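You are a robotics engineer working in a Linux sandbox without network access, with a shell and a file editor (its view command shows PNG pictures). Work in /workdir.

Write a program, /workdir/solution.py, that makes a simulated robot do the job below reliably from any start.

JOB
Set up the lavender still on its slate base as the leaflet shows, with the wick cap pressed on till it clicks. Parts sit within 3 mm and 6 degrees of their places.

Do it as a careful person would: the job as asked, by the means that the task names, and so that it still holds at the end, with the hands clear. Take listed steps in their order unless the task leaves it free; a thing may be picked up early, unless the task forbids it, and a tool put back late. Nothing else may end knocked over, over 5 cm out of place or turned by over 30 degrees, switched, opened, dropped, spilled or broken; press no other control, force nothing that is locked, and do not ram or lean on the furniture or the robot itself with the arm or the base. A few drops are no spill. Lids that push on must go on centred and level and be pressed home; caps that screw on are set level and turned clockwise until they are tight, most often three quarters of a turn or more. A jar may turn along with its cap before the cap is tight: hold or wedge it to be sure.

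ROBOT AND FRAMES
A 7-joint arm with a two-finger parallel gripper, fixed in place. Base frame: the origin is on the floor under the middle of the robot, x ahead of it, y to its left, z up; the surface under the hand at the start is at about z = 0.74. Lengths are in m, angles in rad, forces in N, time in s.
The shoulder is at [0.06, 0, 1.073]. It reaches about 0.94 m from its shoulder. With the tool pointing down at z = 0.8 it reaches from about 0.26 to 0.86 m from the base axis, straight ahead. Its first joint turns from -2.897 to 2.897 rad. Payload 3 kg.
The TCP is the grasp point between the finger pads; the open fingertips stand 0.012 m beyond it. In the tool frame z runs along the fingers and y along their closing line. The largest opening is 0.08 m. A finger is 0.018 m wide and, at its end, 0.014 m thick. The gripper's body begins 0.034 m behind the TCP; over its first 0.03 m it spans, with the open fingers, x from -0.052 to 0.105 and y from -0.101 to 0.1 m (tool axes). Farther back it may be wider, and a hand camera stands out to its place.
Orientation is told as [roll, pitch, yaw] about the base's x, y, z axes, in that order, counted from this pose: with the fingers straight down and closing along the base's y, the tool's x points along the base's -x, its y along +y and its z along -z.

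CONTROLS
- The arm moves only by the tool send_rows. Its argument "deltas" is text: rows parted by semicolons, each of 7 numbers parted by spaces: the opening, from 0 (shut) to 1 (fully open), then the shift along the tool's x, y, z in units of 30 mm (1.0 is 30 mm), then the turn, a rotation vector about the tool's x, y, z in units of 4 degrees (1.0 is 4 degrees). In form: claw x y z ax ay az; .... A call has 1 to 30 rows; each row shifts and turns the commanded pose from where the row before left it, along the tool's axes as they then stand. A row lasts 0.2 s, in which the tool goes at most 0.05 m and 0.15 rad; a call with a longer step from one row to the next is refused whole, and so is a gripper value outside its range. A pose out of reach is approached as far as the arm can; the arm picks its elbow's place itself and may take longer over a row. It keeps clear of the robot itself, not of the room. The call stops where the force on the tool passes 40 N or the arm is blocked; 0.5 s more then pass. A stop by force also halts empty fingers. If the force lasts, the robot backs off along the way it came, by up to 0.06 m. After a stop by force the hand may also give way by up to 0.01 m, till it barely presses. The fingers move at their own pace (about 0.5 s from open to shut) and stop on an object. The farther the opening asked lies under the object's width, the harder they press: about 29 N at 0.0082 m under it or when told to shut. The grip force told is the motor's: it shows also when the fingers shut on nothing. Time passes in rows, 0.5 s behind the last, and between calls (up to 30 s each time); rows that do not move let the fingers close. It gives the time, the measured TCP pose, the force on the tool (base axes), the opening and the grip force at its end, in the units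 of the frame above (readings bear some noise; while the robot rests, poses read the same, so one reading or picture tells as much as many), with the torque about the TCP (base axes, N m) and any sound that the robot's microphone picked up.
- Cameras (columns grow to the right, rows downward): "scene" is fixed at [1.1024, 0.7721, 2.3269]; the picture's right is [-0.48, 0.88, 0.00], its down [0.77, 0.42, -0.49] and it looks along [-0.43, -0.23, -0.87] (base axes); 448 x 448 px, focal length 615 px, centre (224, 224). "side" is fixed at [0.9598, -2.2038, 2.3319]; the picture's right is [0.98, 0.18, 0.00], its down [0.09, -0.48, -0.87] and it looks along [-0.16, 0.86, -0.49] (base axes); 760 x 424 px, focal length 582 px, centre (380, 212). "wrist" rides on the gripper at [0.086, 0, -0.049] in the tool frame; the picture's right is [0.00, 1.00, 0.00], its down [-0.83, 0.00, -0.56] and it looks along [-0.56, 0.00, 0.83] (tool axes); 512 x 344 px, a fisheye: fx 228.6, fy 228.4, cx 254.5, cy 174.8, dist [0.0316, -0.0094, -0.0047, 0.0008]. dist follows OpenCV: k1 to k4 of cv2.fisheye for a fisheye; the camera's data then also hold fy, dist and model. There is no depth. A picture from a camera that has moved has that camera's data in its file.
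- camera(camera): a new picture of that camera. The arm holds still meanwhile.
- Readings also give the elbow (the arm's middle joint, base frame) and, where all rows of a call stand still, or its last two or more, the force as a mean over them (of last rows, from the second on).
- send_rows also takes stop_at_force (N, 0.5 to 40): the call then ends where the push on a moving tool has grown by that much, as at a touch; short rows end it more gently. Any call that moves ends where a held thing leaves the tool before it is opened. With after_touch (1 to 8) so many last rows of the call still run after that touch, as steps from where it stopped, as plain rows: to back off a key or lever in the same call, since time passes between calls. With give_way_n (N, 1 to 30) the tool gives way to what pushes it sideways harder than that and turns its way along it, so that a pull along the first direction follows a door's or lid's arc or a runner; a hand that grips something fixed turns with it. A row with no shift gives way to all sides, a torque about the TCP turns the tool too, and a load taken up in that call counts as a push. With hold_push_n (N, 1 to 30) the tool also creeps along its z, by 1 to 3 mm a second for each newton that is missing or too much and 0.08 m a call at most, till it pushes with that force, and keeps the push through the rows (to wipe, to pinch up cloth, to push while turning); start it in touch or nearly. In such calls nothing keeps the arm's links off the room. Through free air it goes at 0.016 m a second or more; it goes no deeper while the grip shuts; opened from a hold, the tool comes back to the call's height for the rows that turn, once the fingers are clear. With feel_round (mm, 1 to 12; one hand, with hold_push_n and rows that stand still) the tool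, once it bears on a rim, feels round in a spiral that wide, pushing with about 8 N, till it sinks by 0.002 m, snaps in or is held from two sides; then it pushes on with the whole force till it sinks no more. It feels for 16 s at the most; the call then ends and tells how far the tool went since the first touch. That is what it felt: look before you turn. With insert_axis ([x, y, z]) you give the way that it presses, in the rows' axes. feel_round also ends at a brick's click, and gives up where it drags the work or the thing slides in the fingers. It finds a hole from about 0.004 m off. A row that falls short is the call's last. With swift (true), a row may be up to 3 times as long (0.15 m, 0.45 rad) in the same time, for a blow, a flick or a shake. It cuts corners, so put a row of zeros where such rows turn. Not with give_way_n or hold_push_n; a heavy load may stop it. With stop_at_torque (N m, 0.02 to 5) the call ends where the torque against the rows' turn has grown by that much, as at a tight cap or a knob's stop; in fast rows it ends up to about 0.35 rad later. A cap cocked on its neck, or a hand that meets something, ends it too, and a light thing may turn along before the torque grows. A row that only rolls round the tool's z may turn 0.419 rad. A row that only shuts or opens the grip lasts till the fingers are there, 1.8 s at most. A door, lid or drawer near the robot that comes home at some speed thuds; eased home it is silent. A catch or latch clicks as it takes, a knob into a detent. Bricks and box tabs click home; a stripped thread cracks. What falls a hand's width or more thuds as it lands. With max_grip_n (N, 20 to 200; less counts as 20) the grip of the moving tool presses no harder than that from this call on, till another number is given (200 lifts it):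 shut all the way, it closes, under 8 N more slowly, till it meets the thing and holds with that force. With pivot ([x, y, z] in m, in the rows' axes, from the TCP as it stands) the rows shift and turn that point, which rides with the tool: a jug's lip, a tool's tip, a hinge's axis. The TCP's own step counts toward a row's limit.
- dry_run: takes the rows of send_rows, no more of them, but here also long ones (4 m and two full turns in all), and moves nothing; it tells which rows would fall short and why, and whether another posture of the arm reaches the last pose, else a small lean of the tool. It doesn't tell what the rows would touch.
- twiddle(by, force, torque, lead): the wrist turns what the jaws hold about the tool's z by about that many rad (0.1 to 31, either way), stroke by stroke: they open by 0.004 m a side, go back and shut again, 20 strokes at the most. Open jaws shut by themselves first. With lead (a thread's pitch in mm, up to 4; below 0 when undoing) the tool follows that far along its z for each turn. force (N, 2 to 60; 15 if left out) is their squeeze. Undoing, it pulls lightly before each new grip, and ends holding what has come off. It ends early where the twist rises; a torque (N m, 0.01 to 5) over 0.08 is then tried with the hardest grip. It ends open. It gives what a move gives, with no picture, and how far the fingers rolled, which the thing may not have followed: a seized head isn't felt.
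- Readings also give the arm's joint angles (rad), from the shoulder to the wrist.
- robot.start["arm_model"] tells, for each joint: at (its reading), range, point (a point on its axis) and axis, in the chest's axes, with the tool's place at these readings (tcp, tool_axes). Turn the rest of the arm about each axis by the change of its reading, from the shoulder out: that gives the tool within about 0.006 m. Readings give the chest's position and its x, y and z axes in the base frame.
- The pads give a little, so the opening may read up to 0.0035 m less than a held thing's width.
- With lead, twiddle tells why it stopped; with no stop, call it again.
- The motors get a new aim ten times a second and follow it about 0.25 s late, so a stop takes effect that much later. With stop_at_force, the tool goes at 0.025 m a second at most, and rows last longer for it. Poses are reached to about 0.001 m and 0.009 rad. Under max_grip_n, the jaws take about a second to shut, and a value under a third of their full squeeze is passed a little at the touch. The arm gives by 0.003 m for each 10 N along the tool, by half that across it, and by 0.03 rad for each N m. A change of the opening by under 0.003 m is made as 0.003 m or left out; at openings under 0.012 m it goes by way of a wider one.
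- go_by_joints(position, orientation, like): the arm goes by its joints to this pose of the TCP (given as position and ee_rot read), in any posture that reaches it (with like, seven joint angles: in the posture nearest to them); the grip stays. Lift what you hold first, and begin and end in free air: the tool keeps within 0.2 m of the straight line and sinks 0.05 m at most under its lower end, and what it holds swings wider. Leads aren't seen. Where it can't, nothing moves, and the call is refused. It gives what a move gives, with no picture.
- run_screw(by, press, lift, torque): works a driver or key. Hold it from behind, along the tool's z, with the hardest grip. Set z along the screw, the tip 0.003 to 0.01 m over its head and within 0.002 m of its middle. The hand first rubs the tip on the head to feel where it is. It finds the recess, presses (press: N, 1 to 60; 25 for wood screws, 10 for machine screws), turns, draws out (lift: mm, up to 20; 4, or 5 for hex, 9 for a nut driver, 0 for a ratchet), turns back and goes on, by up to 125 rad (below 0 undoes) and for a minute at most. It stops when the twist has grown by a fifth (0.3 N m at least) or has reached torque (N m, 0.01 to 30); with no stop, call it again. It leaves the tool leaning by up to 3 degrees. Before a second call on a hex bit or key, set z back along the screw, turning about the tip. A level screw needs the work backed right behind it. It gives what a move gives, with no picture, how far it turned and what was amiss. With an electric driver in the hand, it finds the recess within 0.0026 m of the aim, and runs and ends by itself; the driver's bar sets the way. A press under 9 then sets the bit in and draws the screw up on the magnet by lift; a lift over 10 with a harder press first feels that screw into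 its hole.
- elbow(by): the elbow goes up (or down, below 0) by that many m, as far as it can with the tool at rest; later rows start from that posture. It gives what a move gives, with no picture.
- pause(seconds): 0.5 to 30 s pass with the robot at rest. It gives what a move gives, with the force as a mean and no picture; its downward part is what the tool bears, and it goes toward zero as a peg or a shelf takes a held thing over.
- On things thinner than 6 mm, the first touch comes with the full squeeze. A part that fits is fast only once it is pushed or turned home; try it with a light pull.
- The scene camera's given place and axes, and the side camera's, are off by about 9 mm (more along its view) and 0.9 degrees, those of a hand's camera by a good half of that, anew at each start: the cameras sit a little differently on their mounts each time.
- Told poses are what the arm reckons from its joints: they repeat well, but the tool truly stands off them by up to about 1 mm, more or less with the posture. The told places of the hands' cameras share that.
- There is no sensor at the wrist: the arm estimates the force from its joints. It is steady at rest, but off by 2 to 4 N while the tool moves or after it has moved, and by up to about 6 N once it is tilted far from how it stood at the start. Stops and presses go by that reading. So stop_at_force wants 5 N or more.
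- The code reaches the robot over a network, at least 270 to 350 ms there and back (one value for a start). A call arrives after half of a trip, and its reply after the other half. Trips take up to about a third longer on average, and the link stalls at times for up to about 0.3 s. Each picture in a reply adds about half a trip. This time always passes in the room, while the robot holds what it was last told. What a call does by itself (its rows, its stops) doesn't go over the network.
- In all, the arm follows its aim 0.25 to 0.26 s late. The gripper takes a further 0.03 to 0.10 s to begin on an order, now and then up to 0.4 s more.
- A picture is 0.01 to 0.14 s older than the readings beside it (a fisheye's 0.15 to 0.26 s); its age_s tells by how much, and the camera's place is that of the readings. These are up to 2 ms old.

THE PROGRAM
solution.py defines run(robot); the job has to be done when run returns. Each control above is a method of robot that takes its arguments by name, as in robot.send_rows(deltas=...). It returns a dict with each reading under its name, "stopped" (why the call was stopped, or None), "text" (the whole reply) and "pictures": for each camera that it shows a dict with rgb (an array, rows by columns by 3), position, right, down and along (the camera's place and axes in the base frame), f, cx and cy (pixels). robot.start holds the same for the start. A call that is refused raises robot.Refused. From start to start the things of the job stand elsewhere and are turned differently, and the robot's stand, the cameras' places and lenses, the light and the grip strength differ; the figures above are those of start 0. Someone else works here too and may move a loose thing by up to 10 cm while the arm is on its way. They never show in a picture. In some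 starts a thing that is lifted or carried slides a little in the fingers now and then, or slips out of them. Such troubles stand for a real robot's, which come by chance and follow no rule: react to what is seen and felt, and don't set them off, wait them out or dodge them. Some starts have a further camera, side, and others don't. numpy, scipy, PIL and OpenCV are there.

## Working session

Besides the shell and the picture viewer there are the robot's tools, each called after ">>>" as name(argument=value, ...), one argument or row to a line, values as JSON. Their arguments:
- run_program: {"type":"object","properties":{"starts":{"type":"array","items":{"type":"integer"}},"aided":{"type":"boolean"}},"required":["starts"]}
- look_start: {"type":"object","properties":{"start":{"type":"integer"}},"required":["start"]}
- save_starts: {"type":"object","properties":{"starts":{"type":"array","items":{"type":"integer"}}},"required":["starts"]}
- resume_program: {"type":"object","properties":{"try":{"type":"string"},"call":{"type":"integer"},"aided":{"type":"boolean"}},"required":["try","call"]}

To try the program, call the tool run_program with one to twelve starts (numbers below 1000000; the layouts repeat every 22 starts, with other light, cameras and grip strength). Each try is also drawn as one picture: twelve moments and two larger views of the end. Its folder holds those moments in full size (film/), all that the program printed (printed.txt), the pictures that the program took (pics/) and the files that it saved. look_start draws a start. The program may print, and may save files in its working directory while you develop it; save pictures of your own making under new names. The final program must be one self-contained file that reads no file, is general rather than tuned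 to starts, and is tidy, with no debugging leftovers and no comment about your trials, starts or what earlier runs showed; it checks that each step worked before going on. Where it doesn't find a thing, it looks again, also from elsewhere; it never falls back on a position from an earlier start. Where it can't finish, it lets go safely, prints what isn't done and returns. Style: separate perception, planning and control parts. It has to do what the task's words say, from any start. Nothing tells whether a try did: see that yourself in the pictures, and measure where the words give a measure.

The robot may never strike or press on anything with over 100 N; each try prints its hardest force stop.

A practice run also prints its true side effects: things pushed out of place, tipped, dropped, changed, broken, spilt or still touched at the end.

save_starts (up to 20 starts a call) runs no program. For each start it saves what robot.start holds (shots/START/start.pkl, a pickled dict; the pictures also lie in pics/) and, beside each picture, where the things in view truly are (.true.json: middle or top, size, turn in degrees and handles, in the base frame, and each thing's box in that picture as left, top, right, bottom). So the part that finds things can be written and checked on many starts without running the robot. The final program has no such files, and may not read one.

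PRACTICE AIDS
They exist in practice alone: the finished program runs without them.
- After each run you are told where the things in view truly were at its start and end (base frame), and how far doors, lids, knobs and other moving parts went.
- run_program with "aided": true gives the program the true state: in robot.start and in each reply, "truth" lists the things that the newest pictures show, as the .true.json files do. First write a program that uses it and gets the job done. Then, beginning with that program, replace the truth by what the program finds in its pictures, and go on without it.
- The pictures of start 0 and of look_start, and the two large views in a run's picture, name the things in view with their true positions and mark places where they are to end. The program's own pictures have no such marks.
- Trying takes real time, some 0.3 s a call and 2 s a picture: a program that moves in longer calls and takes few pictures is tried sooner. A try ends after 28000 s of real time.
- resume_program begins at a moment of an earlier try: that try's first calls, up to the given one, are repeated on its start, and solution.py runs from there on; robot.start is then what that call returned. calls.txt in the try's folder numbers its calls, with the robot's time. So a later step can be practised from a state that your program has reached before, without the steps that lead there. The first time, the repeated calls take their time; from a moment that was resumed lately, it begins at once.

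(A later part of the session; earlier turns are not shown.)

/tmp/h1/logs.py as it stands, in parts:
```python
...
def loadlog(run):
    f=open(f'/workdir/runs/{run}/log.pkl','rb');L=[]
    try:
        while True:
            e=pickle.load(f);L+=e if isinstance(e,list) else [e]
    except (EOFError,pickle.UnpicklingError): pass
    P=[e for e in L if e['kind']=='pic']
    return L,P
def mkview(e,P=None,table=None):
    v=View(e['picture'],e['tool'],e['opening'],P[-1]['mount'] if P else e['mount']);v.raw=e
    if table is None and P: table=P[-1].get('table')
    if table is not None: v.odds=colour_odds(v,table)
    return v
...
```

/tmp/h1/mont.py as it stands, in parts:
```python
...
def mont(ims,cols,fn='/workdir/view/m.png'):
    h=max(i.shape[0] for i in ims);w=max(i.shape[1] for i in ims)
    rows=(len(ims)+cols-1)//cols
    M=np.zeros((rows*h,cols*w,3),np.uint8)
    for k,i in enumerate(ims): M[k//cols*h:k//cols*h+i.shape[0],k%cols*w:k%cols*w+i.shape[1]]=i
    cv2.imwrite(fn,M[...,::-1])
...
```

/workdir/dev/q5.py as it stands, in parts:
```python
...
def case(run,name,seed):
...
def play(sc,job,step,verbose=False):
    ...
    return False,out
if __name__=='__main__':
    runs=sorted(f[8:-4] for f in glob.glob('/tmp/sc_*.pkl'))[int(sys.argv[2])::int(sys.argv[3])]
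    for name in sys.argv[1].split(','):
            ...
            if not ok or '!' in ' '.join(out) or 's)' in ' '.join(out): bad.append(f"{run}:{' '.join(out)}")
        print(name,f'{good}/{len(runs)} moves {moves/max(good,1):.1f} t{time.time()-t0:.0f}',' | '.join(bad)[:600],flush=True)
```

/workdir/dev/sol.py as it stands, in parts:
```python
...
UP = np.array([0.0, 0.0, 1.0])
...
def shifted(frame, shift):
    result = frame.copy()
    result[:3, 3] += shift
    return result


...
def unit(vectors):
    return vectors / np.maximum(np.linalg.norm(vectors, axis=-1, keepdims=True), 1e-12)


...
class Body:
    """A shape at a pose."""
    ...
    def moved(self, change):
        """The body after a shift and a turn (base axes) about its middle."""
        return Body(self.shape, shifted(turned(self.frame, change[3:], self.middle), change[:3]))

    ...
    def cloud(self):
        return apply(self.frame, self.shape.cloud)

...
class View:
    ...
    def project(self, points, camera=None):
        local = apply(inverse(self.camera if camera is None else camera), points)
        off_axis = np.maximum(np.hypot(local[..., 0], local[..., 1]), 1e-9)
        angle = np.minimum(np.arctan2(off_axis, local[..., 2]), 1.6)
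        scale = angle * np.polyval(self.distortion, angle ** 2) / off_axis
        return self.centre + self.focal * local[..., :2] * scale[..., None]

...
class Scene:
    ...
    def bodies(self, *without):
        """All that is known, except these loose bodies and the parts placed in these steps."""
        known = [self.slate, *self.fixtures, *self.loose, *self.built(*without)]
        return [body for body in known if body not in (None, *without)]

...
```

View /workdir/runs/029_start54/film.png

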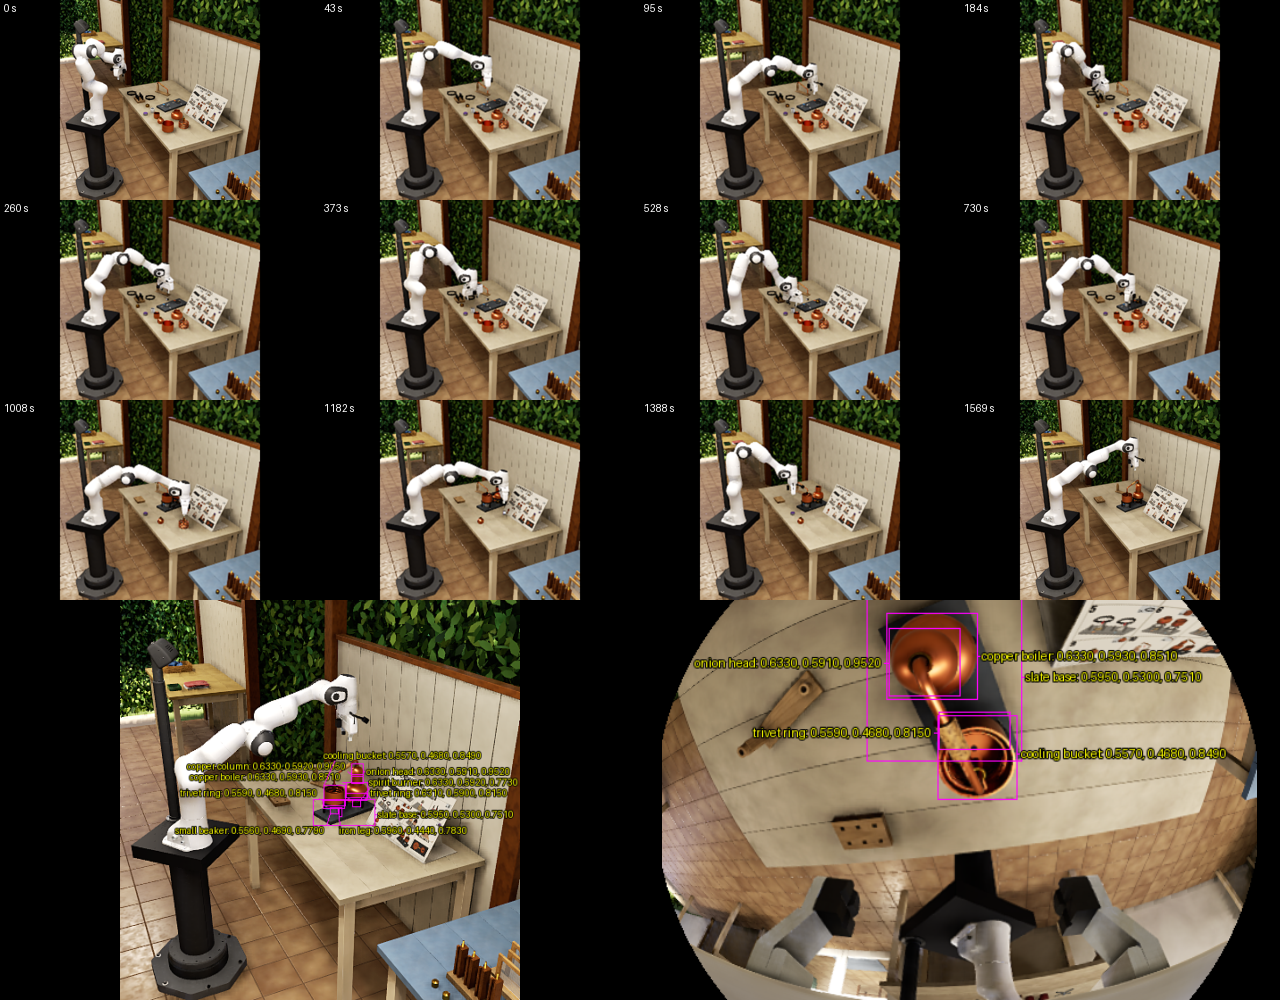

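```bash
cd /workdir/dev; cat > q10.py <<'EOF'
from q5 import *
def rolled_case(run,name,seed):
    sc,job,step,b=case(run,name,seed); sc.loose.remove(b)
    tree=cKDTree(np.concatenate([x.cloud() for x in sc.bodies()]))
    rng=np.random.default_rng(seed+len(name)); hit=None
    for yaw in rng.uniform(0,6.28,12):
        c=b.moved(np.r_[0,0,0,0,0,yaw]); d=unit(np.cross(UP,c.frame[:3,2]))
        if abs(c.frame[2,2])>0.95: break
        if tree.query(c.cloud())[0].min()<0.002: continue
        for k in range(120):
            n=Body(c.shape,shifted(c.frame,d*0.002))
            if tree.query(n.cloud())[0].min()<0.0015: hit=c;break
            c=n
        if hit: break
    b=hit or b; sc.loose.append(b); return sc,job,step,b
if __name__=='__main__':
    runs=sorted(f[8:-4] for f in glob.glob('/tmp/sc_*.pkl'))[::2]
    for name in sys.argv[1].split(','):
        name=name.replace('_',' ');good=0;moves=0;bad=[];t0=time.time()
        for run in runs:
            sc,job,step,b=rolled_case(run,name,1); ok,out=play(sc,job,step)
            good+=ok;moves+=len(out)*ok
            if not ok: bad.append(f"{run}:{' '.join(out)}@{np.round(b.middle[:2],2)}")
        print(name,f'{good}/{len(runs)} moves {moves/max(good,1):.1f} t{time.time()-t0:.0f}',' | '.join(bad)[:600],flush=True)
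EOF
ls /tmp/sc_*.pkl | wc -l; nohup nice -n 19 python q10.py burner,beaker,wick_cap,leg_1,leg_5,column,cartridge,head > /tmp/q10.txt 2>&1 &
cp /workdir/dev/sol.py /workdir/solution.py
```

```text
22
```

>>> run_program(
  starts=[56,57,58,59,60,61,62,63],
  aided=true,
)

```text
start 56: the program ran to its end; ended at 892 s after 430 calls; force stops 0; side effects: none; picture: runs/030_start56/film.png
truly, at the start (base frame, m): slate base middle [0.41, 0.577, 0.751], turned 69.0 degrees; iron leg middle [0.013, 0.601, 0.785], turned -31.0 degrees; iron leg middle [0.047, 0.581, 0.785], turned -31.0 degrees; iron leg middle [0.082, 0.56, 0.785], turned -31.0 degrees; iron leg middle [0.035, 0.639, 0.785], turned -31.0 degrees; iron leg middle [0.07, 0.619, 0.785], turned -31.0 degrees; iron leg middle [0.104, 0.598, 0.785], turned -31.0 degrees; trivet ring middle [0.178, 0.67, 0.747], turned -41.0 degrees; trivet ring middle [0.01, 0.821, 0.747], turned 91.0 degrees; spirit burner middle [0.224, 0.474, 0.755], turned -40.0 degrees; small beaker middle [0.14, 0.449, 0.761], turned -138.0 degrees; copper boiler middle [0.566, 0.332, 0.777], turned -131.0 degrees; copper column middle [0.329, 0.306, 0.766], turned -29.0 degrees; lavender cartridge middle [0.266, 0.39, 0.753], turned -166.0 degrees; onion head middle [0.408, 0.255, 0.77], turned -156.0 degrees; cooling bucket middle [0.568, 0.139, 0.775], turned -152.0 degrees
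truly, at the end (base frame, m): slate base middle [0.41, 0.577, 0.751], turned 69.0 degrees; iron leg middle [0.338, 0.526, 0.783], turned -70.0 degrees; iron leg middle [0.421, 0.539, 0.783], turned -94.0 degrees; iron leg middle [0.473, 0.675, 0.783], turned -57.0 degrees; iron leg middle [0.39, 0.461, 0.783], turned -70.0 degrees; iron leg middle [0.392, 0.661, 0.783], turned -45.0 degrees; iron leg middle [0.444, 0.596, 0.783], turned -32.0 degrees; trivet ring middle [0.387, 0.511, 0.815], turned -51.0 degrees; trivet ring middle [0.433, 0.645, 0.815], turned 69.0 degrees; spirit burner middle [0.384, 0.509, 0.773], turned -42.0 degrees; small beaker middle [0.436, 0.644, 0.779], turned -176.0 degrees; copper boiler middle [0.383, 0.509, 0.851], turned -111.0 degrees; copper column middle [0.383, 0.509, 0.905], turned -21.0 degrees; lavender cartridge middle [0.384, 0.508, 0.906], turned 170.0 degrees; onion head middle [0.383, 0.509, 0.952], turned -146.0 degrees; cooling bucket middle [0.436, 0.644, 0.849], turned -119.0 degrees
The still is set up.

start 57: the program ran to its end; ended at 902 s after 445 calls; force stops 0; side effects: none; picture: runs/030_start57/film.png
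truly, at the start (base frame, m): slate base middle [0.516, 0.375, 0.751], turned -45.0 degrees; iron leg middle [0.16, 0.461, 0.785], turned -46.0 degrees; iron leg middle [0.188, 0.432, 0.785], turned -46.0 degrees; iron leg middle [0.215, 0.403, 0.785], turned -46.0 degrees; iron leg middle [0.192, 0.492, 0.785], turned -46.0 degrees; iron leg middle [0.219, 0.463, 0.785], turned -46.0 degrees; iron leg middle [0.247, 0.434, 0.785], turned -46.0 degrees; trivet ring middle [0.331, 0.535, 0.747], turned -56.0 degrees; trivet ring middle [0.162, 0.679, 0.747], turned 153.0 degrees; spirit burner middle [0.385, 0.315, 0.755], turned -19.0 degrees; small beaker middle [0.685, 0.445, 0.761], turned -35.0 degrees; copper boiler middle [0.641, 0.184, 0.777], turned -49.0 degrees; copper column middle [0.54, 0.138, 0.766], turned -41.0 degrees; lavender cartridge middle [0.758, 0.238, 0.753], turned 131.0 degrees; onion head middle [0.616, 0.051, 0.77], turned -35.0 degrees; cooling bucket middle [0.801, -0.087, 0.775], turned -43.0 degrees
truly, at the end (base frame, m): slate base middle [0.516, 0.375, 0.751], turned -45.0 degrees; trivet ring middle [0.467, 0.429, 0.815], turned -46.0 degrees; trivet ring middle [0.565, 0.324, 0.815], turned 75.0 degrees; copper boiler middle [0.465, 0.426, 0.851], turned -22.0 degrees; copper column middle [0.465, 0.426, 0.905], turned -14.0 degrees; onion head middle [0.466, 0.426, 0.952], turned 4.0 degrees; cooling bucket middle [0.567, 0.324, 0.849], turned -3.0 degrees; cooling coil middle [0.569, 0.323, 0.869], turned -45.0 degrees; swan neck pipe middle [0.518, 0.375, 0.953], turned -45.0 degrees
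At the burner: a part isn't where it was.
The still is set up.

start 58: the program ran to its end; ended at 3222 s after 1219 calls; force stops 1, the hardest at 40 N; side effects: none; picture: runs/030_start58/film.png
truly, at the start (base frame, m): slate base middle [0.437, 0.458, 0.751], turned -49.0 degrees; iron leg middle [0.084, 0.571, 0.785], turned -47.0 degrees; iron leg middle [0.111, 0.541, 0.785], turned -47.0 degrees; iron leg middle [0.138, 0.512, 0.785], turned -47.0 degrees; iron leg middle [0.116, 0.6, 0.785], turned -47.0 degrees; iron leg middle [0.143, 0.571, 0.785], turned -47.0 degrees; iron leg middle [0.17, 0.542, 0.785], turned -47.0 degrees; trivet ring middle [0.25, 0.6, 0.747], turned -49.0 degrees; trivet ring middle [0.044, 0.811, 0.747], turned 104.0 degrees; spirit burner middle [0.268, 0.309, 0.755], turned 96.0 degrees; small beaker middle [0.329, 0.387, 0.761], turned -30.0 degrees; copper boiler middle [0.626, 0.298, 0.777], turned 61.0 degrees; copper column middle [0.465, 0.242, 0.766], turned -101.0 degrees; lavender cartridge middle [0.362, 0.296, 0.753], turned -71.0 degrees; onion head middle [0.536, 0.134, 0.77], turned -35.0 degrees; cooling bucket middle [0.678, 0.006, 0.775], turned -46.0 degrees
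truly, at the end (base frame, m): slate base middle [0.437, 0.458, 0.751], turned -49.0 degrees; iron leg middle [0.096, 0.572, 0.786], turned -17.0 degrees; iron leg middle [0.399, 0.465, 0.783], turned -86.0 degrees; iron leg middle [0.439, 0.419, 0.783], turned -86.0 degrees; iron leg middle [0.344, 0.528, 0.783], turned -85.0 degrees; iron leg middle [0.425, 0.544, 0.783], turned -71.0 degrees; iron leg middle [0.521, 0.436, 0.783], turned -87.0 degrees; trivet ring middle [0.25, 0.6, 0.747], turned -49.0 degrees; trivet ring middle [0.044, 0.811, 0.747], turned 104.0 degrees; spirit burner middle [0.389, 0.513, 0.773], turned 95.0 degrees; small beaker middle [0.485, 0.404, 0.779], turned -42.0 degrees; copper boiler middle [0.16, 0.701, 0.777], turned 115.0 degrees; copper column middle [0.465, 0.242, 0.766], turned -101.0 degrees; lavender cartridge middle [0.362, 0.296, 0.753], turned -71.0 degrees; onion head middle [0.536, 0.134, 0.77], turned -35.0 degrees; cooling bucket middle [0.678, 0.006, 0.775], turned -46.0 degrees
At the leg 3: a part slipped out of the fingers.
At the leg 3: a part isn't where it was.
At the leg 6: a part isn't where it was.
At the leg 6: the leg 6 is missing.
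At the leg 6: the leg 6 is missing.
At the leg 6: a part isn't where it was.
At the leg 6: the leg 6 is missing.
At the leg 6: a part isn't where it was.
At the leg 6: a part isn't where it was.
At the leg 6: a part isn't where it was.
At the leg 6: a part isn't where it was.
At the leg 6: a part isn't where it was.
Stopped: the leg 6 has been tried often enough.
Not done: leg 6, flame ring, drop ring, boiler, bucket, column, coil, cartridge, head, pipe.

start 59: the program ran to its end; ended at 1044 s after 490 calls; force stops 0; side effects: none; picture: runs/030_start59/film.png
truly, at the start (base frame, m): slate base middle [0.521, 0.59, 0.751], turned -118.0 degrees; iron leg middle [0.081, 0.559, 0.785], turned -61.0 degrees; iron leg middle [0.101, 0.524, 0.785], turned -61.0 degrees; iron leg middle [0.12, 0.489, 0.785], turned -61.0 degrees; iron leg middle [0.119, 0.581, 0.785], turned -61.0 degrees; iron leg middle [0.139, 0.546, 0.785], turned -61.0 degrees; iron leg middle [0.159, 0.511, 0.785], turned -61.0 degrees; trivet ring middle [0.245, 0.62, 0.747], turned -30.0 degrees; trivet ring middle [0.042, 0.737, 0.747], turned 88.0 degrees; spirit burner middle [0.336, 0.269, 0.755], turned 131.0 degrees; small beaker middle [0.353, 0.342, 0.761], turned 122.0 degrees; copper boiler middle [0.59, 0.251, 0.777], turned -45.0 degrees; copper column middle [0.693, 0.137, 0.766], turned 98.0 degrees; lavender cartridge middle [0.507, 0.342, 0.753], turned -79.0 degrees; onion head middle [0.428, 0.227, 0.77], turned -73.0 degrees; cooling bucket middle [0.557, 0.084, 0.775], turned 36.0 degrees
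truly, at the end (base frame, m): slate base middle [0.521, 0.59, 0.751], turned -118.0 degrees; iron leg middle [0.596, 0.631, 0.783], turned -10.0 degrees; iron leg middle [0.485, 0.573, 0.783], turned -94.0 degrees; iron leg middle [0.446, 0.5, 0.783], turned -96.0 degrees; iron leg middle [0.553, 0.702, 0.783], turned 2.0 degrees; iron leg middle [0.514, 0.628, 0.783], turned -95.0 degrees; iron leg middle [0.529, 0.504, 0.783], turned -93.0 degrees; trivet ring middle [0.486, 0.53, 0.815], turned 2.0 degrees; trivet ring middle [0.554, 0.658, 0.815], turned 2.0 degrees; spirit burner middle [0.556, 0.654, 0.773], turned 25.0 degrees; small beaker middle [0.487, 0.525, 0.779], turned 127.0 degrees; copper boiler middle [0.554, 0.654, 0.851], turned 39.0 degrees; copper column middle [0.554, 0.653, 0.905], turned -176.0 degrees; lavender cartridge middle [0.554, 0.653, 0.906], turned -159.0 degrees; onion head middle [0.553, 0.653, 0.952], turned 156.0 degrees; cooling bucket middle [0.487, 0.526, 0.849], turned 75.0 degrees
At the beaker: a part slipped out of the fingers.
At the bucket: a part isn't where it was.
The still is set up.

start 60: the program ran to its end; ended at 1293 s after 599 calls; force stops 0; side effects: none; picture: runs/030_start60/film.png
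truly, at the start (base frame, m): slate base middle [0.534, 0.558, 0.751], turned 45.0 degrees; iron leg middle [0.087, 0.51, 0.785], turned -37.0 degrees; iron leg middle [0.119, 0.486, 0.785], turned -37.0 degrees; iron leg middle [0.151, 0.462, 0.785], turned -37.0 degrees; iron leg middle [0.114, 0.545, 0.785], turned -37.0 degrees; iron leg middle [0.146, 0.521, 0.785], turned -37.0 degrees; iron leg middle [0.178, 0.497, 0.785], turned -37.0 degrees; trivet ring middle [0.242, 0.629, 0.747], turned -45.0 degrees; trivet ring middle [0.071, 0.774, 0.747], turned 164.0 degrees; spirit burner middle [0.302, 0.34, 0.755], turned 176.0 degrees; small beaker middle [0.679, 0.31, 0.761], turned -68.0 degrees; copper boiler middle [0.49, 0.263, 0.777], turned -117.0 degrees; copper column middle [0.672, 0.484, 0.766], turned -42.0 degrees; lavender cartridge middle [0.339, 0.439, 0.753], turned 55.0 degrees; onion head middle [0.589, 0.385, 0.77], turned -71.0 degrees; cooling bucket middle [0.588, 0.067, 0.775], turned -118.0 degrees
truly, at the end (base frame, m): slate base middle [0.534, 0.558, 0.751], turned 45.0 degrees; iron leg middle [0.632, 0.622, 0.783], turned -38.0 degrees; iron leg middle [0.551, 0.643, 0.783], turned -124.0 degrees; iron leg middle [0.449, 0.54, 0.783], turned -52.0 degrees; iron leg middle [0.47, 0.46, 0.783], turned -76.0 degrees; iron leg middle [0.529, 0.52, 0.783], turned -63.0 degrees; trivet ring middle [0.486, 0.508, 0.815], turned -75.0 degrees; trivet ring middle [0.583, 0.612, 0.815], turned 45.0 degrees; spirit burner middle [0.482, 0.506, 0.773], turned -175.0 degrees; small beaker middle [0.585, 0.609, 0.779], turned -35.0 degrees; copper boiler middle [0.482, 0.507, 0.851], turned -96.0 degrees; copper column middle [0.483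, 0.507, 0.905], turned -34.0 degrees; lavender cartridge middle [0.483, 0.506, 0.906], turned 52.0 degrees; onion head middle [0.483, 0.507, 0.952], turned -48.0 degrees; cooling bucket middle [0.584, 0.609, 0.849], turned -144.0 degrees; cooling coil middle [0.585, 0.609, 0.869], turned 45.0 degrees
At the burner: a part slipped out of the fingers.
At the leg 6: the leg 6 won't go in.
At the leg 6: a part isn't where it was.
The still is set up.

start 61: the program ran to its end; ended at 976 s after 463 calls; force stops 0; side effects: none; picture: runs/030_start61/film.png
truly, at the start (base frame, m): slate base middle [0.562, 0.523, 0.751], turned 59.0 degrees; iron leg middle [0.183, 0.502, 0.785], turned -51.0 degrees; iron leg middle [0.208, 0.471, 0.785], turned -51.0 degrees; iron leg middle [0.233, 0.44, 0.785], turned -51.0 degrees; iron leg middle [0.217, 0.53, 0.785], turned -51.0 degrees; iron leg middle [0.242, 0.499, 0.785], turned -51.0 degrees; iron leg middle [0.268, 0.467, 0.785], turned -51.0 degrees; trivet ring middle [0.331, 0.595, 0.747], turned 101.0 degrees; trivet ring middle [0.065, 0.714, 0.747], turned 82.0 degrees; spirit burner middle [0.376, 0.426, 0.755], turned -38.0 degrees; small beaker middle [0.372, 0.309, 0.761], turned 144.0 degrees; copper boiler middle [0.74, 0.327, 0.777], turned 15.0 degrees; copper column middle [0.598, 0.149, 0.766], turned -30.0 degrees; lavender cartridge middle [0.471, 0.229, 0.753], turned 49.0 degrees; onion head middle [0.86, 0.246, 0.77], turned 39.0 degrees; cooling bucket middle [0.761, -0.015, 0.775], turned 73.0 degrees
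truly, at the end (base frame, m): slate base middle [0.563, 0.523, 0.751], turned 59.0 degrees; iron leg middle [0.558, 0.609, 0.783], turned -75.0 degrees; iron leg middle [0.6, 0.538, 0.783], turned -87.0 degrees; iron leg middle [0.642, 0.609, 0.783], turned 69.0 degrees; iron leg middle [0.484, 0.486, 0.783], turned -76.0 degrees; iron leg middle [0.525, 0.413, 0.783], turned -75.0 degrees; iron leg middle [0.568, 0.485, 0.783], turned -63.0 degrees; trivet ring middle [0.523, 0.463, 0.815], turned 59.0 degrees; trivet ring middle [0.596, 0.587, 0.815], turned 60.0 degrees; spirit burner middle [0.526, 0.46, 0.773], turned -27.0 degrees; small beaker middle [0.599, 0.586, 0.779], turned -1.0 degrees; copper boiler middle [0.526, 0.461, 0.851], turned 39.0 degrees; copper column middle [0.525, 0.461, 0.905], turned -7.0 degrees; lavender cartridge middle [0.525, 0.461, 0.906], turned 67.0 degrees; onion head middle [0.525, 0.462, 0.952], turned 59.0 degrees; cooling bucket middle [0.599, 0.585, 0.849], turned 121.0 degrees
At the flame ring: a part slipped out of the fingers.
The still is set up.

start 62: the program ran to its end; ended at 1062 s after 488 calls; force stops 0; side effects: none; picture: runs/030_start62/film.png
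truly, at the start (base frame, m): slate base middle [0.496, 0.582, 0.751], turned -119.0 degrees; iron leg middle [0.067, 0.561, 0.785], turned -52.0 degrees; iron leg middle [0.092, 0.529, 0.785], turned -52.0 degrees; iron leg middle [0.116, 0.497, 0.785], turned -52.0 degrees; iron leg middle [0.102, 0.588, 0.785], turned -52.0 degrees; iron leg middle [0.127, 0.556, 0.785], turned -52.0 degrees; iron leg middle [0.151, 0.524, 0.785], turned -52.0 degrees; trivet ring middle [0.226, 0.615, 0.747], turned 38.0 degrees; trivet ring middle [0.091, 0.764, 0.747], turned -131.0 degrees; spirit burner middle [0.18, 0.436, 0.755], turned -21.0 degrees; small beaker middle [0.295, 0.386, 0.761], turned 87.0 degrees; copper boiler middle [0.591, 0.376, 0.777], turned 121.0 degrees; copper column middle [0.402, 0.185, 0.766], turned -35.0 degrees; lavender cartridge middle [0.408, 0.369, 0.753], turned -120.0 degrees; onion head middle [0.577, 0.183, 0.77], turned 35.0 degrees; cooling bucket middle [0.668, 0.093, 0.775], turned -46.0 degrees
truly, at the end (base frame, m): slate base middle [0.496, 0.582, 0.751], turned -119.0 degrees; iron leg middle [0.504, 0.495, 0.783], turned -89.0 degrees; iron leg middle [0.46, 0.566, 0.783], turned -89.0 degrees; iron leg middle [0.42, 0.493, 0.783], turned -88.0 degrees; iron leg middle [0.491, 0.62, 0.783], turned -77.0 degrees; iron leg middle [0.53, 0.693, 0.783], turned 177.0 degrees; iron leg middle [0.573, 0.621, 0.783], turned -156.0 degrees; trivet ring middle [0.531, 0.649, 0.815], turned 1.0 degrees; trivet ring middle [0.458, 0.516, 0.815], turned 121.0 degrees; spirit burner middle [0.532, 0.645, 0.773], turned 100.0 degrees; small beaker middle [0.462, 0.518, 0.779], turned 76.0 degrees; copper boiler middle [0.531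, 0.645, 0.851], turned 133.0 degrees; copper column middle [0.531, 0.644, 0.905], turned -166.0 degrees; lavender cartridge middle [0.532, 0.645, 0.906], turned 104.0 degrees; onion head middle [0.53, 0.644, 0.952], turned -8.0 degrees; cooling bucket middle [0.462, 0.518, 0.849], turned -19.0 degrees
At the bucket: a part slipped out of the fingers.
At the cartridge: a part slipped out of the fingers.
The still is set up.

start 63: the program ran to its end; ended at 941 s after 466 calls; force stops 0; side effects: none; picture: runs/030_start63/film.png
truly, at the start (base frame, m): slate base middle [0.538, 0.595, 0.751], turned 47.0 degrees; iron leg middle [0.106, 0.588, 0.785], turned -57.0 degrees; iron leg middle [0.128, 0.554, 0.785], turned -57.0 degrees; iron leg middle [0.15, 0.521, 0.785], turned -57.0 degrees; iron leg middle [0.143, 0.612, 0.785], turned -57.0 degrees; iron leg middle [0.165, 0.578, 0.785], turned -57.0 degrees; iron leg middle [0.187, 0.545, 0.785], turned -57.0 degrees; trivet ring middle [0.264, 0.675, 0.747], turned 28.0 degrees; trivet ring middle [0.074, 0.831, 0.747], turned -47.0 degrees; spirit burner middle [0.313, 0.388, 0.755], turned 144.0 degrees; small beaker middle [0.44, 0.36, 0.761], turned 121.0 degrees; copper boiler middle [0.559, 0.341, 0.777], turned -49.0 degrees; copper column middle [0.437, 0.26, 0.766], turned -56.0 degrees; lavender cartridge middle [0.347, 0.304, 0.753], turned 89.0 degrees; onion head middle [0.512, 0.214, 0.77], turned -57.0 degrees; cooling bucket middle [0.617, 0.142, 0.775], turned -117.0 degrees
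truly, at the end (base frame, m): slate base middle [0.538, 0.595, 0.751], turned 47.0 degrees; iron leg middle [0.534, 0.556, 0.783], turned -118.0 degrees; iron leg middle [0.577, 0.601, 0.783], turned -92.0 degrees; iron leg middle [0.633, 0.663, 0.783], turned -165.0 degrees; iron leg middle [0.478, 0.495, 0.783], turned -81.0 degrees; trivet ring middle [0.487, 0.545, 0.815], turned 47.0 degrees; trivet ring middle [0.591, 0.65, 0.815], turned -73.0 degrees; spirit burner middle [0.488, 0.543, 0.773], turned 145.0 degrees; small beaker middle [0.587, 0.648, 0.779], turned -155.0 degrees; copper boiler middle [0.489, 0.542, 0.851], turned -37.0 degrees; copper column middle [0.489, 0.543, 0.905], turned -33.0 degrees; onion head middle [0.49, 0.543, 0.952], turned -33.0 degrees; cooling bucket middle [0.588, 0.649, 0.849], turned -20.0 degrees; cooling coil middle [0.588, 0.649, 0.869], turned 48.0 degrees; swan neck pipe middle [0.539, 0.596, 0.953], turned 48.0 degrees
At the leg 4: the leg 4 may sit badly.
The still is set up.
```

```bash
cat /tmp/q10.txt; cd /workdir/dev; python score.py 030; cd /workdir/runs/030_start58; grep -v '^   [cp]' log.txt | grep -n -E "^(trouble|stray|look \[leg [36]|scene|round)" | cut -c1-230 | sed -n 8,70p
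```

```text
burner 9/11 moves 2.7 t662 012_start3:90>90(34s) 90>90(65s) 90>90(48s) 90>90(97s) 90>90(42s) 90>90@[0.49 0.63] | 012_start6:90>90(23s) 90>90(20s) 90>90 90>90(20s) 90>90 90>90(21s)@[0.29 0.36]
beaker 11/11 moves 2.1 t290 
wick cap 8/11 moves 3.2 t542 010_start3:90>90 90>90 90>90 90>90 90>90(23s) 90>90@[0.56 0.45] | 012_start3:90>90(28s) 90>90 90>90 90>90 90>90 90>90@[0.57 0.43] | 013_start18:BOIL0>0(24s) 90>90(23s) 90>90 90>90 90>90 90>90@[0.72 0.37]
leg 1 11/11 moves 1.1 t71 
leg 5 11/11 moves 1.5 t61 
column 11/11 moves 1.5 t248 
cartridge 11/11 moves 2.7 t514 
head 11/11 moves 1.5 t669 
030_start56 15 max xy 1.8 
030_start57 18 max xy 2.0 pipe:xy2.0,z0.7,t0,y0
030_start58 12 max xy 441.9 boiler:xy296.8,z-74.0,t0,y0 bucket:xy441.9,z-74.0,t0,y0 column:xy281.1,z-139.0,t0,y0 cartridge:xy218.4,z-152.2,t0,y0 head:xy406.1,z-182.0,t0,y0
030_start59 15 max xy 2.3 head:xy2.3,z0.0,t0,y0
030_start60 16 max xy 1.3 leg 6:xy0.5,z0.0,t180,y0
030_start61 15 max xy 1.6 
030_start62 15 max xy 1.8 
030_start63 18 max xy 1.8 
41:round at call 112
43:round at call 112
52:round at call 132
54:round at call 132
63:round at call 151
65:round at call 151
66:look [leg 3] body=[83.7, 571.9, 750.0]/[0.0, 0.0, 0.0] was=[84.0, 571.6, 750.0]/[0.0, 0.0, 0.0] quality=0.87 grip=[0.0, 0.0, 55.0]/[0.0, 180.0, 0.0] cost=0.0671 to=leg 3
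68:trouble [leg 3] what=a part slipped out of the fingers tool=[83.5, 571.5, 865.1]/[145.3, -105.8, -0.4]
71:stray [leg 3] shape=LEG body=[107.8, 573.3, 750.0]/[0.0, 0.0, 0.0] quality=0.415 close=0.415 middle=[83.5, 571.5, 865.1]
72:scene placed 5 missing ['leg 6'] 
74:stray [leg 3] shape=LEG body=[99.7, 568.5, 750.0]/[0.0, 0.0, 0.0] quality=0.31 close=0.154 middle=[89.5, 372.3, 748.0]
75:scene placed 5 missing ['leg 6'] 
76:stray [leg 3] shape=LEG body=[104.8, 572.5, 750.0]/[0.0, 0.0, 0.0] quality=0.319 close=0.132 middle=[400.0, 400.0]
77:scene placed 5 missing ['leg 6'] 
79:stray [leg 3] shape=LEG body=[725.8, -8.0, 742.3]/[-69.9, 64.9, 74.0] quality=0.358 close=0 middle=[869.6, -108.5, 748.0]
80:scene placed 5 missing ['leg 6'] 
82:stray [leg 3] shape=LEG body=[739.6, 41.1, 748.0]/[-114.6, 23.4, 114.6] quality=0.361 close=0.361 middle=[723.2, 27.8, 744.3]
83:scene placed 5 missing ['leg 6'] 
85:stray [leg 3] shape=LEG body=[1.9, 847.9, 735.5]/[-16.9, 87.1, 22.7] quality=0.288 close=0.16 middle=[31.4, 970.6, 748.0]
86:scene placed 5 missing ['leg 6'] 
88:round at call 255
89:look [leg 3] body=[105.8, 566.0, 750.0]/[0.0, 0.0, 0.0] was=[107.8, 573.3, 750.0]/[0.0, 0.0, 0.0] quality=0.359 grip=[0.0, 0.0, 55.0]/[0.0, 180.0, 0.0] cost=0.0735 to=leg 3
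90:look [leg 3] body=[103.4, 559.0, 750.0]/[0.0, 0.0, 0.0] was=[105.8, 566.0, 750.0]/[0.0, 0.0, 0.0] quality=0.271 grip=[0.0, 0.0, 55.0]/[0.0, 180.0, 0.0] cost=0.0729 to=leg 3
91:trouble [leg 3] what=a part isn't where it was tool=[105.7, 566.6, 865.3]/[145.7, -105.4, 0.0]
95:stray [leg 3] shape=LEG body=[102.4, 572.9, 750.0]/[0.0, 0.0, 0.0] quality=0.4 close=0.4 middle=[105.8, 566.0, 786.0]
96:scene placed 5 missing ['leg 6'] 
98:stray [leg 3] shape=LEG body=[74.2, 553.3, 766.0]/[-42.4, 82.6, 42.4] quality=0.285 close=0.0733 middle=[105.8, 370.6, 748.0]
99:scene placed 5 missing ['leg 6'] 
105:stray [leg 3] shape=LEG body=[89.7, 575.1, 750.0]/[0.0, 0.0, 0.0] quality=0.352 close=0.261 middle=[439.1, 419.3, 784.0]
106:scene placed 5 missing ['leg 6'] 
109:stray [leg 3] shape=LEG body=[667.6, 359.4, 748.0]/[125.9, 3.0, -125.9] quality=0.426 close=0.426 middle=[598.2, 352.6, 748.0]
110:scene placed 5 missing ['leg 6'] 
111:stray [leg 3] shape=LEG body=[104.2, 572.3, 750.0]/[0.0, 0.0, 0.0] quality=0.356 close=0.141 middle=[400.0, 400.0]
112:scene placed 5 missing ['leg 6'] 
114:stray [leg 3] shape=LEG body=[662.3, 63.1, 754.2]/[15.0, 107.4, -11.5] quality=0.41 close=0 middle=[553.0, 162.6, 748.0]
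115:scene placed 5 missing ['leg 6'] 
117:stray [leg 3] shape=LEG body=[720.9, 41.3, 748.0]/[-107.7, 33.3, 107.7] quality=0.28 close=0.28 middle=[695.1, 53.5, 743.0]
118:scene placed 5 missing ['leg 6'] 
121:stray [leg 3] shape=LEG body=[90.4, 577.6, 750.0]/[0.0, 0.0, 0.0] quality=0.424 close=0 middle=[468.7, 272.3, 748.0]
122:scene placed 5 missing ['leg 6'] 
124:round at call 379
125:look [leg 3] body=[110.9, 543.7, 750.0]/[0.0, 0.0, 0.0] was=[111.3, 541.9, 750.0]/[0.0, 0.0, 0.0] quality=0.679 grip=[0.0, 0.0, 55.0]/[0.0, 180.0, 0.0] cost=0.0646 to=leg 3
133:round at call 399
135:round at call 399
144:round at call 418
146:round at call 418
155:round at call 439
157:round at call 439
158:look [leg 6] body=[626.3, 298.2, 741.0]/[0.0, 0.0, 0.0] was=[626.3, 298.4, 741.0]/[0.0, 0.0, 0.0] quality=0.756 grip=[0.0, 0.0, 73.5]/[0.0, 180.0, 0.0] cost=0.703 to=None
163:stray [leg 6] shape=BOILER body=[160.3, 701.7, 741.0]/[0.0, 0.0, 90.0] quality=0.739 close=0.739 middle=[160.0, 700.0, 778.0]
164:scene placed 8 missing [] LEG[0.632, 0.358, 0.748]t90
166:round at call 470
167:look [leg 6] body=[661.6, 353.1, 748.0]/[-125.2, 4.5, 125.2] was=[667.6, 359.4, 748.0]/[125.9, 3.0, -125.9] quality=0 grip=[9.4, 0.0, 58.4]/[-0.0, -110.0, -0.0] cost=9.64 to=leg 6
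168:trouble [leg 6] what=a part isn't where it was tool=[675.5, 360.1, 817.3]/[176.8, 4.5, -30.3]
173:stray [leg 6] shape=LEG body=[513.9, 245.5, 748.0]/[-108.5, 32.2, 108.5] quality=0.418 close=0.00294 middle=[631.7, 357.7, 748.0]
174:scene placed 8 missing ['leg 6'] 
179:stray [leg 6] shape=LEG body=[84.7, 580.3, 750.0]/[0.0, 0.0, 0.0] quality=0.401 close=0 middle=[483.8, 265.2, 748.0]
180:scene placed 8 missing ['leg 6'] 
182:stray [leg 6] shape=LEG body=[88.1, 572.8, 750.0]/[0.0, 0.0, 0.0] quality=0.257 close=0.257 middle=[84.7, 580.3, 786.0]
183:scene placed 8 missing ['leg 6'] 
185:stray [leg 6] shape=LEG body=[731.8, 46.8, 734.3]/[101.5, -32.8, -120.4] quality=0.44 close=0 middle=[554.2, 165.8, 748.0]
186:scene placed 8 missing ['leg 6'] 
187:stray [leg 6] shape=LEG body=[105.0, 572.6, 750.0]/[0.0, 0.0, 0.0] quality=0.282 close=0 middle=[400.0, 400.0]
```

View /workdir/runs/030_start58/film.png

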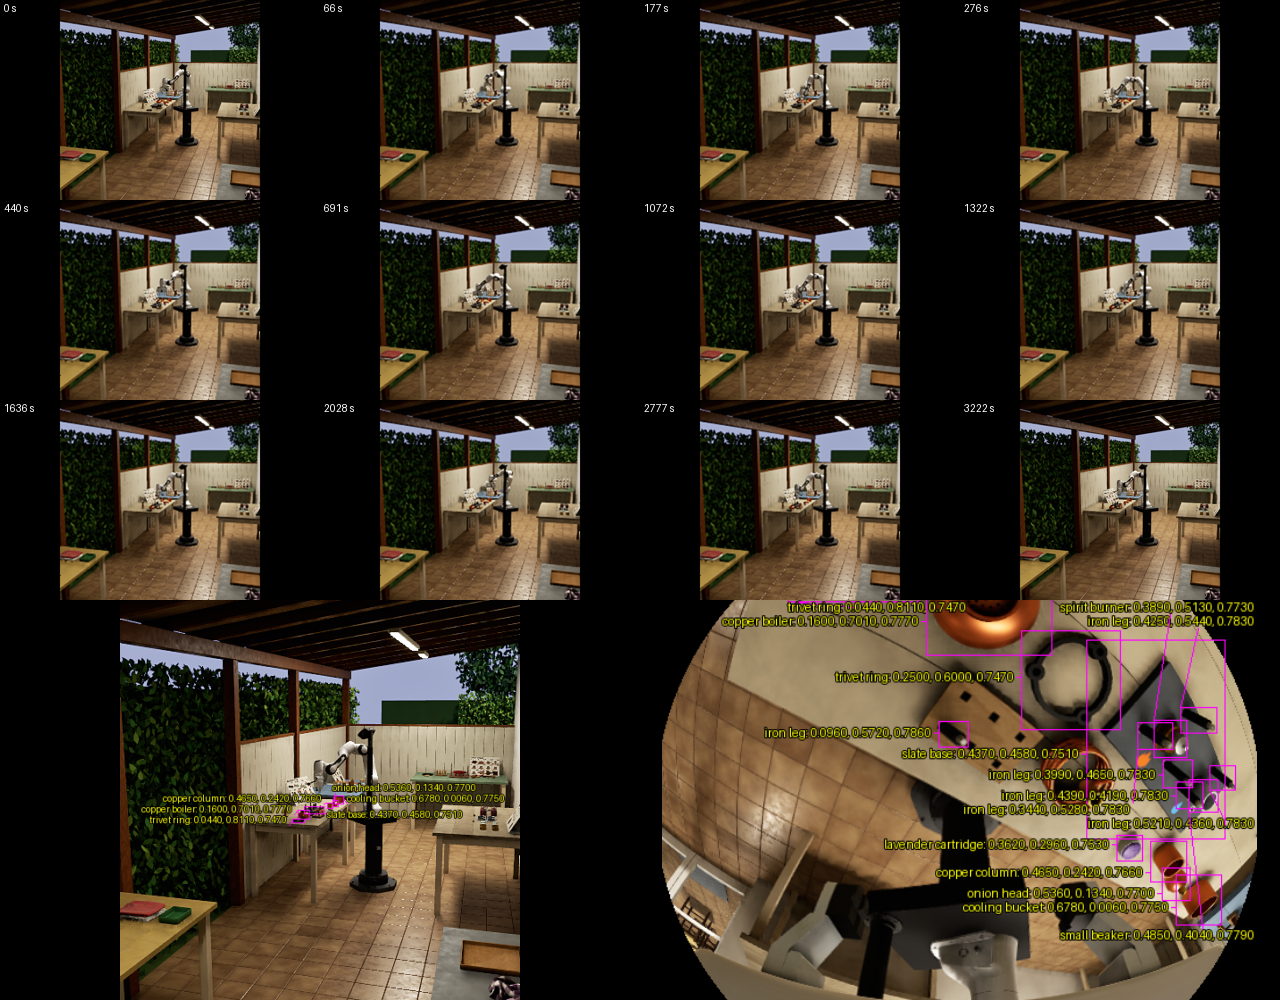

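```bash
cd /workdir/dev; cat > s37.py <<'EOF'
from st import *
L,P=loadlog('030_start58');n=0
for i,e in enumerate(L):
    if e['kind']=='pic': n+=1
    if e['kind']=='trouble': break
print(n,[p['tag'] for p in P[n:n+5]])
for p in P[n:n+1]:
    for t in p['truth']:
        if 'leg' in str(t)[:80] and abs(t.get('middle',[0])[0]-0.096)<0.004: print(t)
ims=[]
for p in P[n:n+4]:
    v=mkview(p,P);x,y=v.project(np.array([[0.096,0.572,0.786]]))[0].astype(int)
    im=np.pad(np.asarray(p['picture']['rgb']),((80,80),(80,80),(0,0)))[y:y+160,x:x+160]
    ims.append(cv2.resize(im,None,fx=2.5,fy=2.5,interpolation=cv2.INTER_CUBIC))
mont(ims,4)
EOF
python s37.py; sed -n 120,258p src/c3_find.py
```

```text
38 ['views_from', 'views_from', 'views_from', 'views_from', 'views_from']
        for (points, colours), weight in zip(probes, (1.0, -0.8)):
            for point, colour in zip(apply(spin(yaw), points), colours):
                index = np.clip(int(point[2] / self.LAYER), 0, self.LAYERS - 1)
                shift = np.c_[np.eye(2), -np.rint(point[1::-1] / self.CELL)]
                score += weight / len(points) * cv2.warpAffine(
                    self.colours[colour][index], shift, score.shape[::-1], flags=cv2.INTER_NEAREST)
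        return score

    def peaks(self, model, yaws):
        """The likeliest frames for a body that is given as it would rest at the origin."""
        probes, score, best_yaw = model.probes(), -1, 0
        for yaw in yaws:
            match = self.match(probes, yaw)
            score, best_yaw = np.maximum(score, match), np.where(match > score, yaw, best_yaw)
        near_table = ndimage.uniform_filter(self.colours["table"][0], 60) > 0.1
        peaks = (score == ndimage.maximum_filter(score, 7)) & (score > 0.01) & near_table
        order = np.argsort(-score[peaks])[:200]
        return [upright((*place, self.level), yaw) @ model.frame
                for place, yaw in zip(self.places[peaks][order], best_yaw[peaks][order])]

    def candidates(self, model, count, taken, yaws=None):
        """The likeliest bodies of this model that keep clear of the taken ones."""
        key = model.shape, model.frame.tobytes()
        if key not in self.matches:
            period, radius = turning(model)
            every = np.arange(0, period + 1e-6, 8 * MM / radius)
            self.matches[key] = self.peaks(model, every if yaws is None else yaws)
        bodies = (Body(model.shape, frame) for frame in self.matches[key])
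        return list(itertools.islice((body for body in bodies if has_room(body, taken)), count))


def turning(body):
    """After what turn about the vertical the body looks the same, and how far out it reaches."""
    if np.linalg.norm(body.frame[:2, 2]) < 0.01:
        return body.shape.period, body.shape.radius
    return np.pi * (2 - body.shape.reversible), body.shape.extent


def laid_out(shape):
    return Body(shape, upright(FOOT_HEIGHTS.get(shape, 0.0) * UP))


def has_room(body, others):
    """Whether the body is within the arm's reach and has its bit of table to itself."""
    if not 0.2 < np.linalg.norm(body.middle[:2]) < 1.05:
        return False
    inner = 0.6 * body.footprint + 0.4 * body.middle
    return not any(other.covers(inner).any() for other in others)


def nearest_views(views, body, count):
    """The views that show the body largest."""
    showing = [view for view in views if view.sees(body.middle[None], [])[0]]
    return sorted(showing, key=lambda view: np.linalg.norm(view.eye - body.middle))[:count]


def around(frame, bodies):
    """The bodies that may hide something at this pose from a camera above it."""
    return [body for body in bodies if level_gap(body.frame, frame) < body.shape.extent + 0.15]


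def settle(body, views, reach, others=(), turn=None):
    """Fits a body that rests within `reach` and `turn` of where it is thought to be. Gives
    it back with the fit's quality (0 to 1)."""
    period, radius = turning(body)
    turn = min(period / 2, 1.5 * reach / radius if turn is None else turn)
    turns = np.linspace(-turn, turn, 1 + 2 * int(turn * radius / (2.5 * MM)))
    shifts = shifts_within(reach, max(reach / 8, MM))
    body, _ = best_of(search(body.moved(angle * np.eye(6)[5]), views, shifts, others)
                      for angle in turns)
    body, shown = refine(body, views, [5 * MM, 5 * MM, 0, 0, 0, 0.1 * bool(period)], others)
    return body, shown * np.sqrt(colour_share(body, views, others))


def weigh(body, views, others):
    """Fits a body that colours suggest, either way round; it counts less if only one view
    shows it."""
    ways = [body, body.rolled(np.pi * UP)][:1 + (turning(body)[0] > 4)]
    turn = np.pi if body.shape is RING else None
    views = nearest_views(views, body, 3)
    body, quality = best_of(settle(way, views, 8 * MM, others, turn) for way in ways)
    return body, quality * len(nearest_views(views, body, 2)) / 2


def best_of(fits):
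    return max(fits, key=lambda fit: fit[1], default=(None, 0.0))


def marks_shown(slate, views):
    """How much brighter the white marks round the slate's holes are than the holes."""
    circle = heading(np.linspace(0, 2 * np.pi, 8, endpoint=False))
    marks = (HOLES[:, None] + 18 * UP + np.array([6, 13])[:, None, None, None] * circle) * MM
    marks = apply(slate.frame, marks)
    inner, outer = np.mean([sample(view.rgb, view.project(marks)).mean((1, 2, 3))
                            for view in views], 0)
    return inner - outer


def find_slate(volume, views):
    slate, quality = best_of(settle(body, nearest_views(views, body, 2), reach, turn=0.15)
                             for body in volume.candidates(laid_out(SLATE), 3, [])
                             for reach in (16 * MM, 40 * MM, 56 * MM))
    if quality < 0.25:
        return None
    ways = [Body(SLATE, slate.frame @ spin(turn)) for turn in (0, np.pi)]
    return max(ways, key=lambda way: marks_shown(way, nearest_views(views, way, 3)))


def find_leaflet(volume, views, taken):
    """The leaflet leans at the back of the table, facing the robot."""
    facing = np.arange(-1.5, 0, 0.04)
    fits = [(body, 0) for body in volume.candidates(laid_out(LEAFLET), 6, taken, facing)]
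    for _ in range(2):
        fits = [settle(body, nearest_views(views, body, 3), 40 * MM, taken, turn=0.12)
                for body, _ in fits]
    leaflet, quality = best_of(fits)
    return leaflet if quality > 0.3 else None


def find_parts(volume, views, wanted, taken):
    """Finds things of the wanted shapes that stand as they are laid out, the surest first,
    each on a spot of its own. Also gives the fits that were too poor to go by."""
    wanted, found, fits = list(wanted), [], {}
    while True:
        options = []
        for shape in set(wanted):
            count = 3 if shape.period else 12
            for body in volume.candidates(laid_out(shape), count, taken + found):
                key = shape, *body.middle
                if key not in fits:
                    fits[key] = weigh(body, views, taken + found)
                options.append(fits[key])
        options = [fit for fit in options if has_room(fit[0], taken + found)]
        body, quality = best_of(options)
        if quality < SURE:
            return found, options
        body.quality = quality  # DEV
        found.append(body)
        wanted.remove(body.shape)
```

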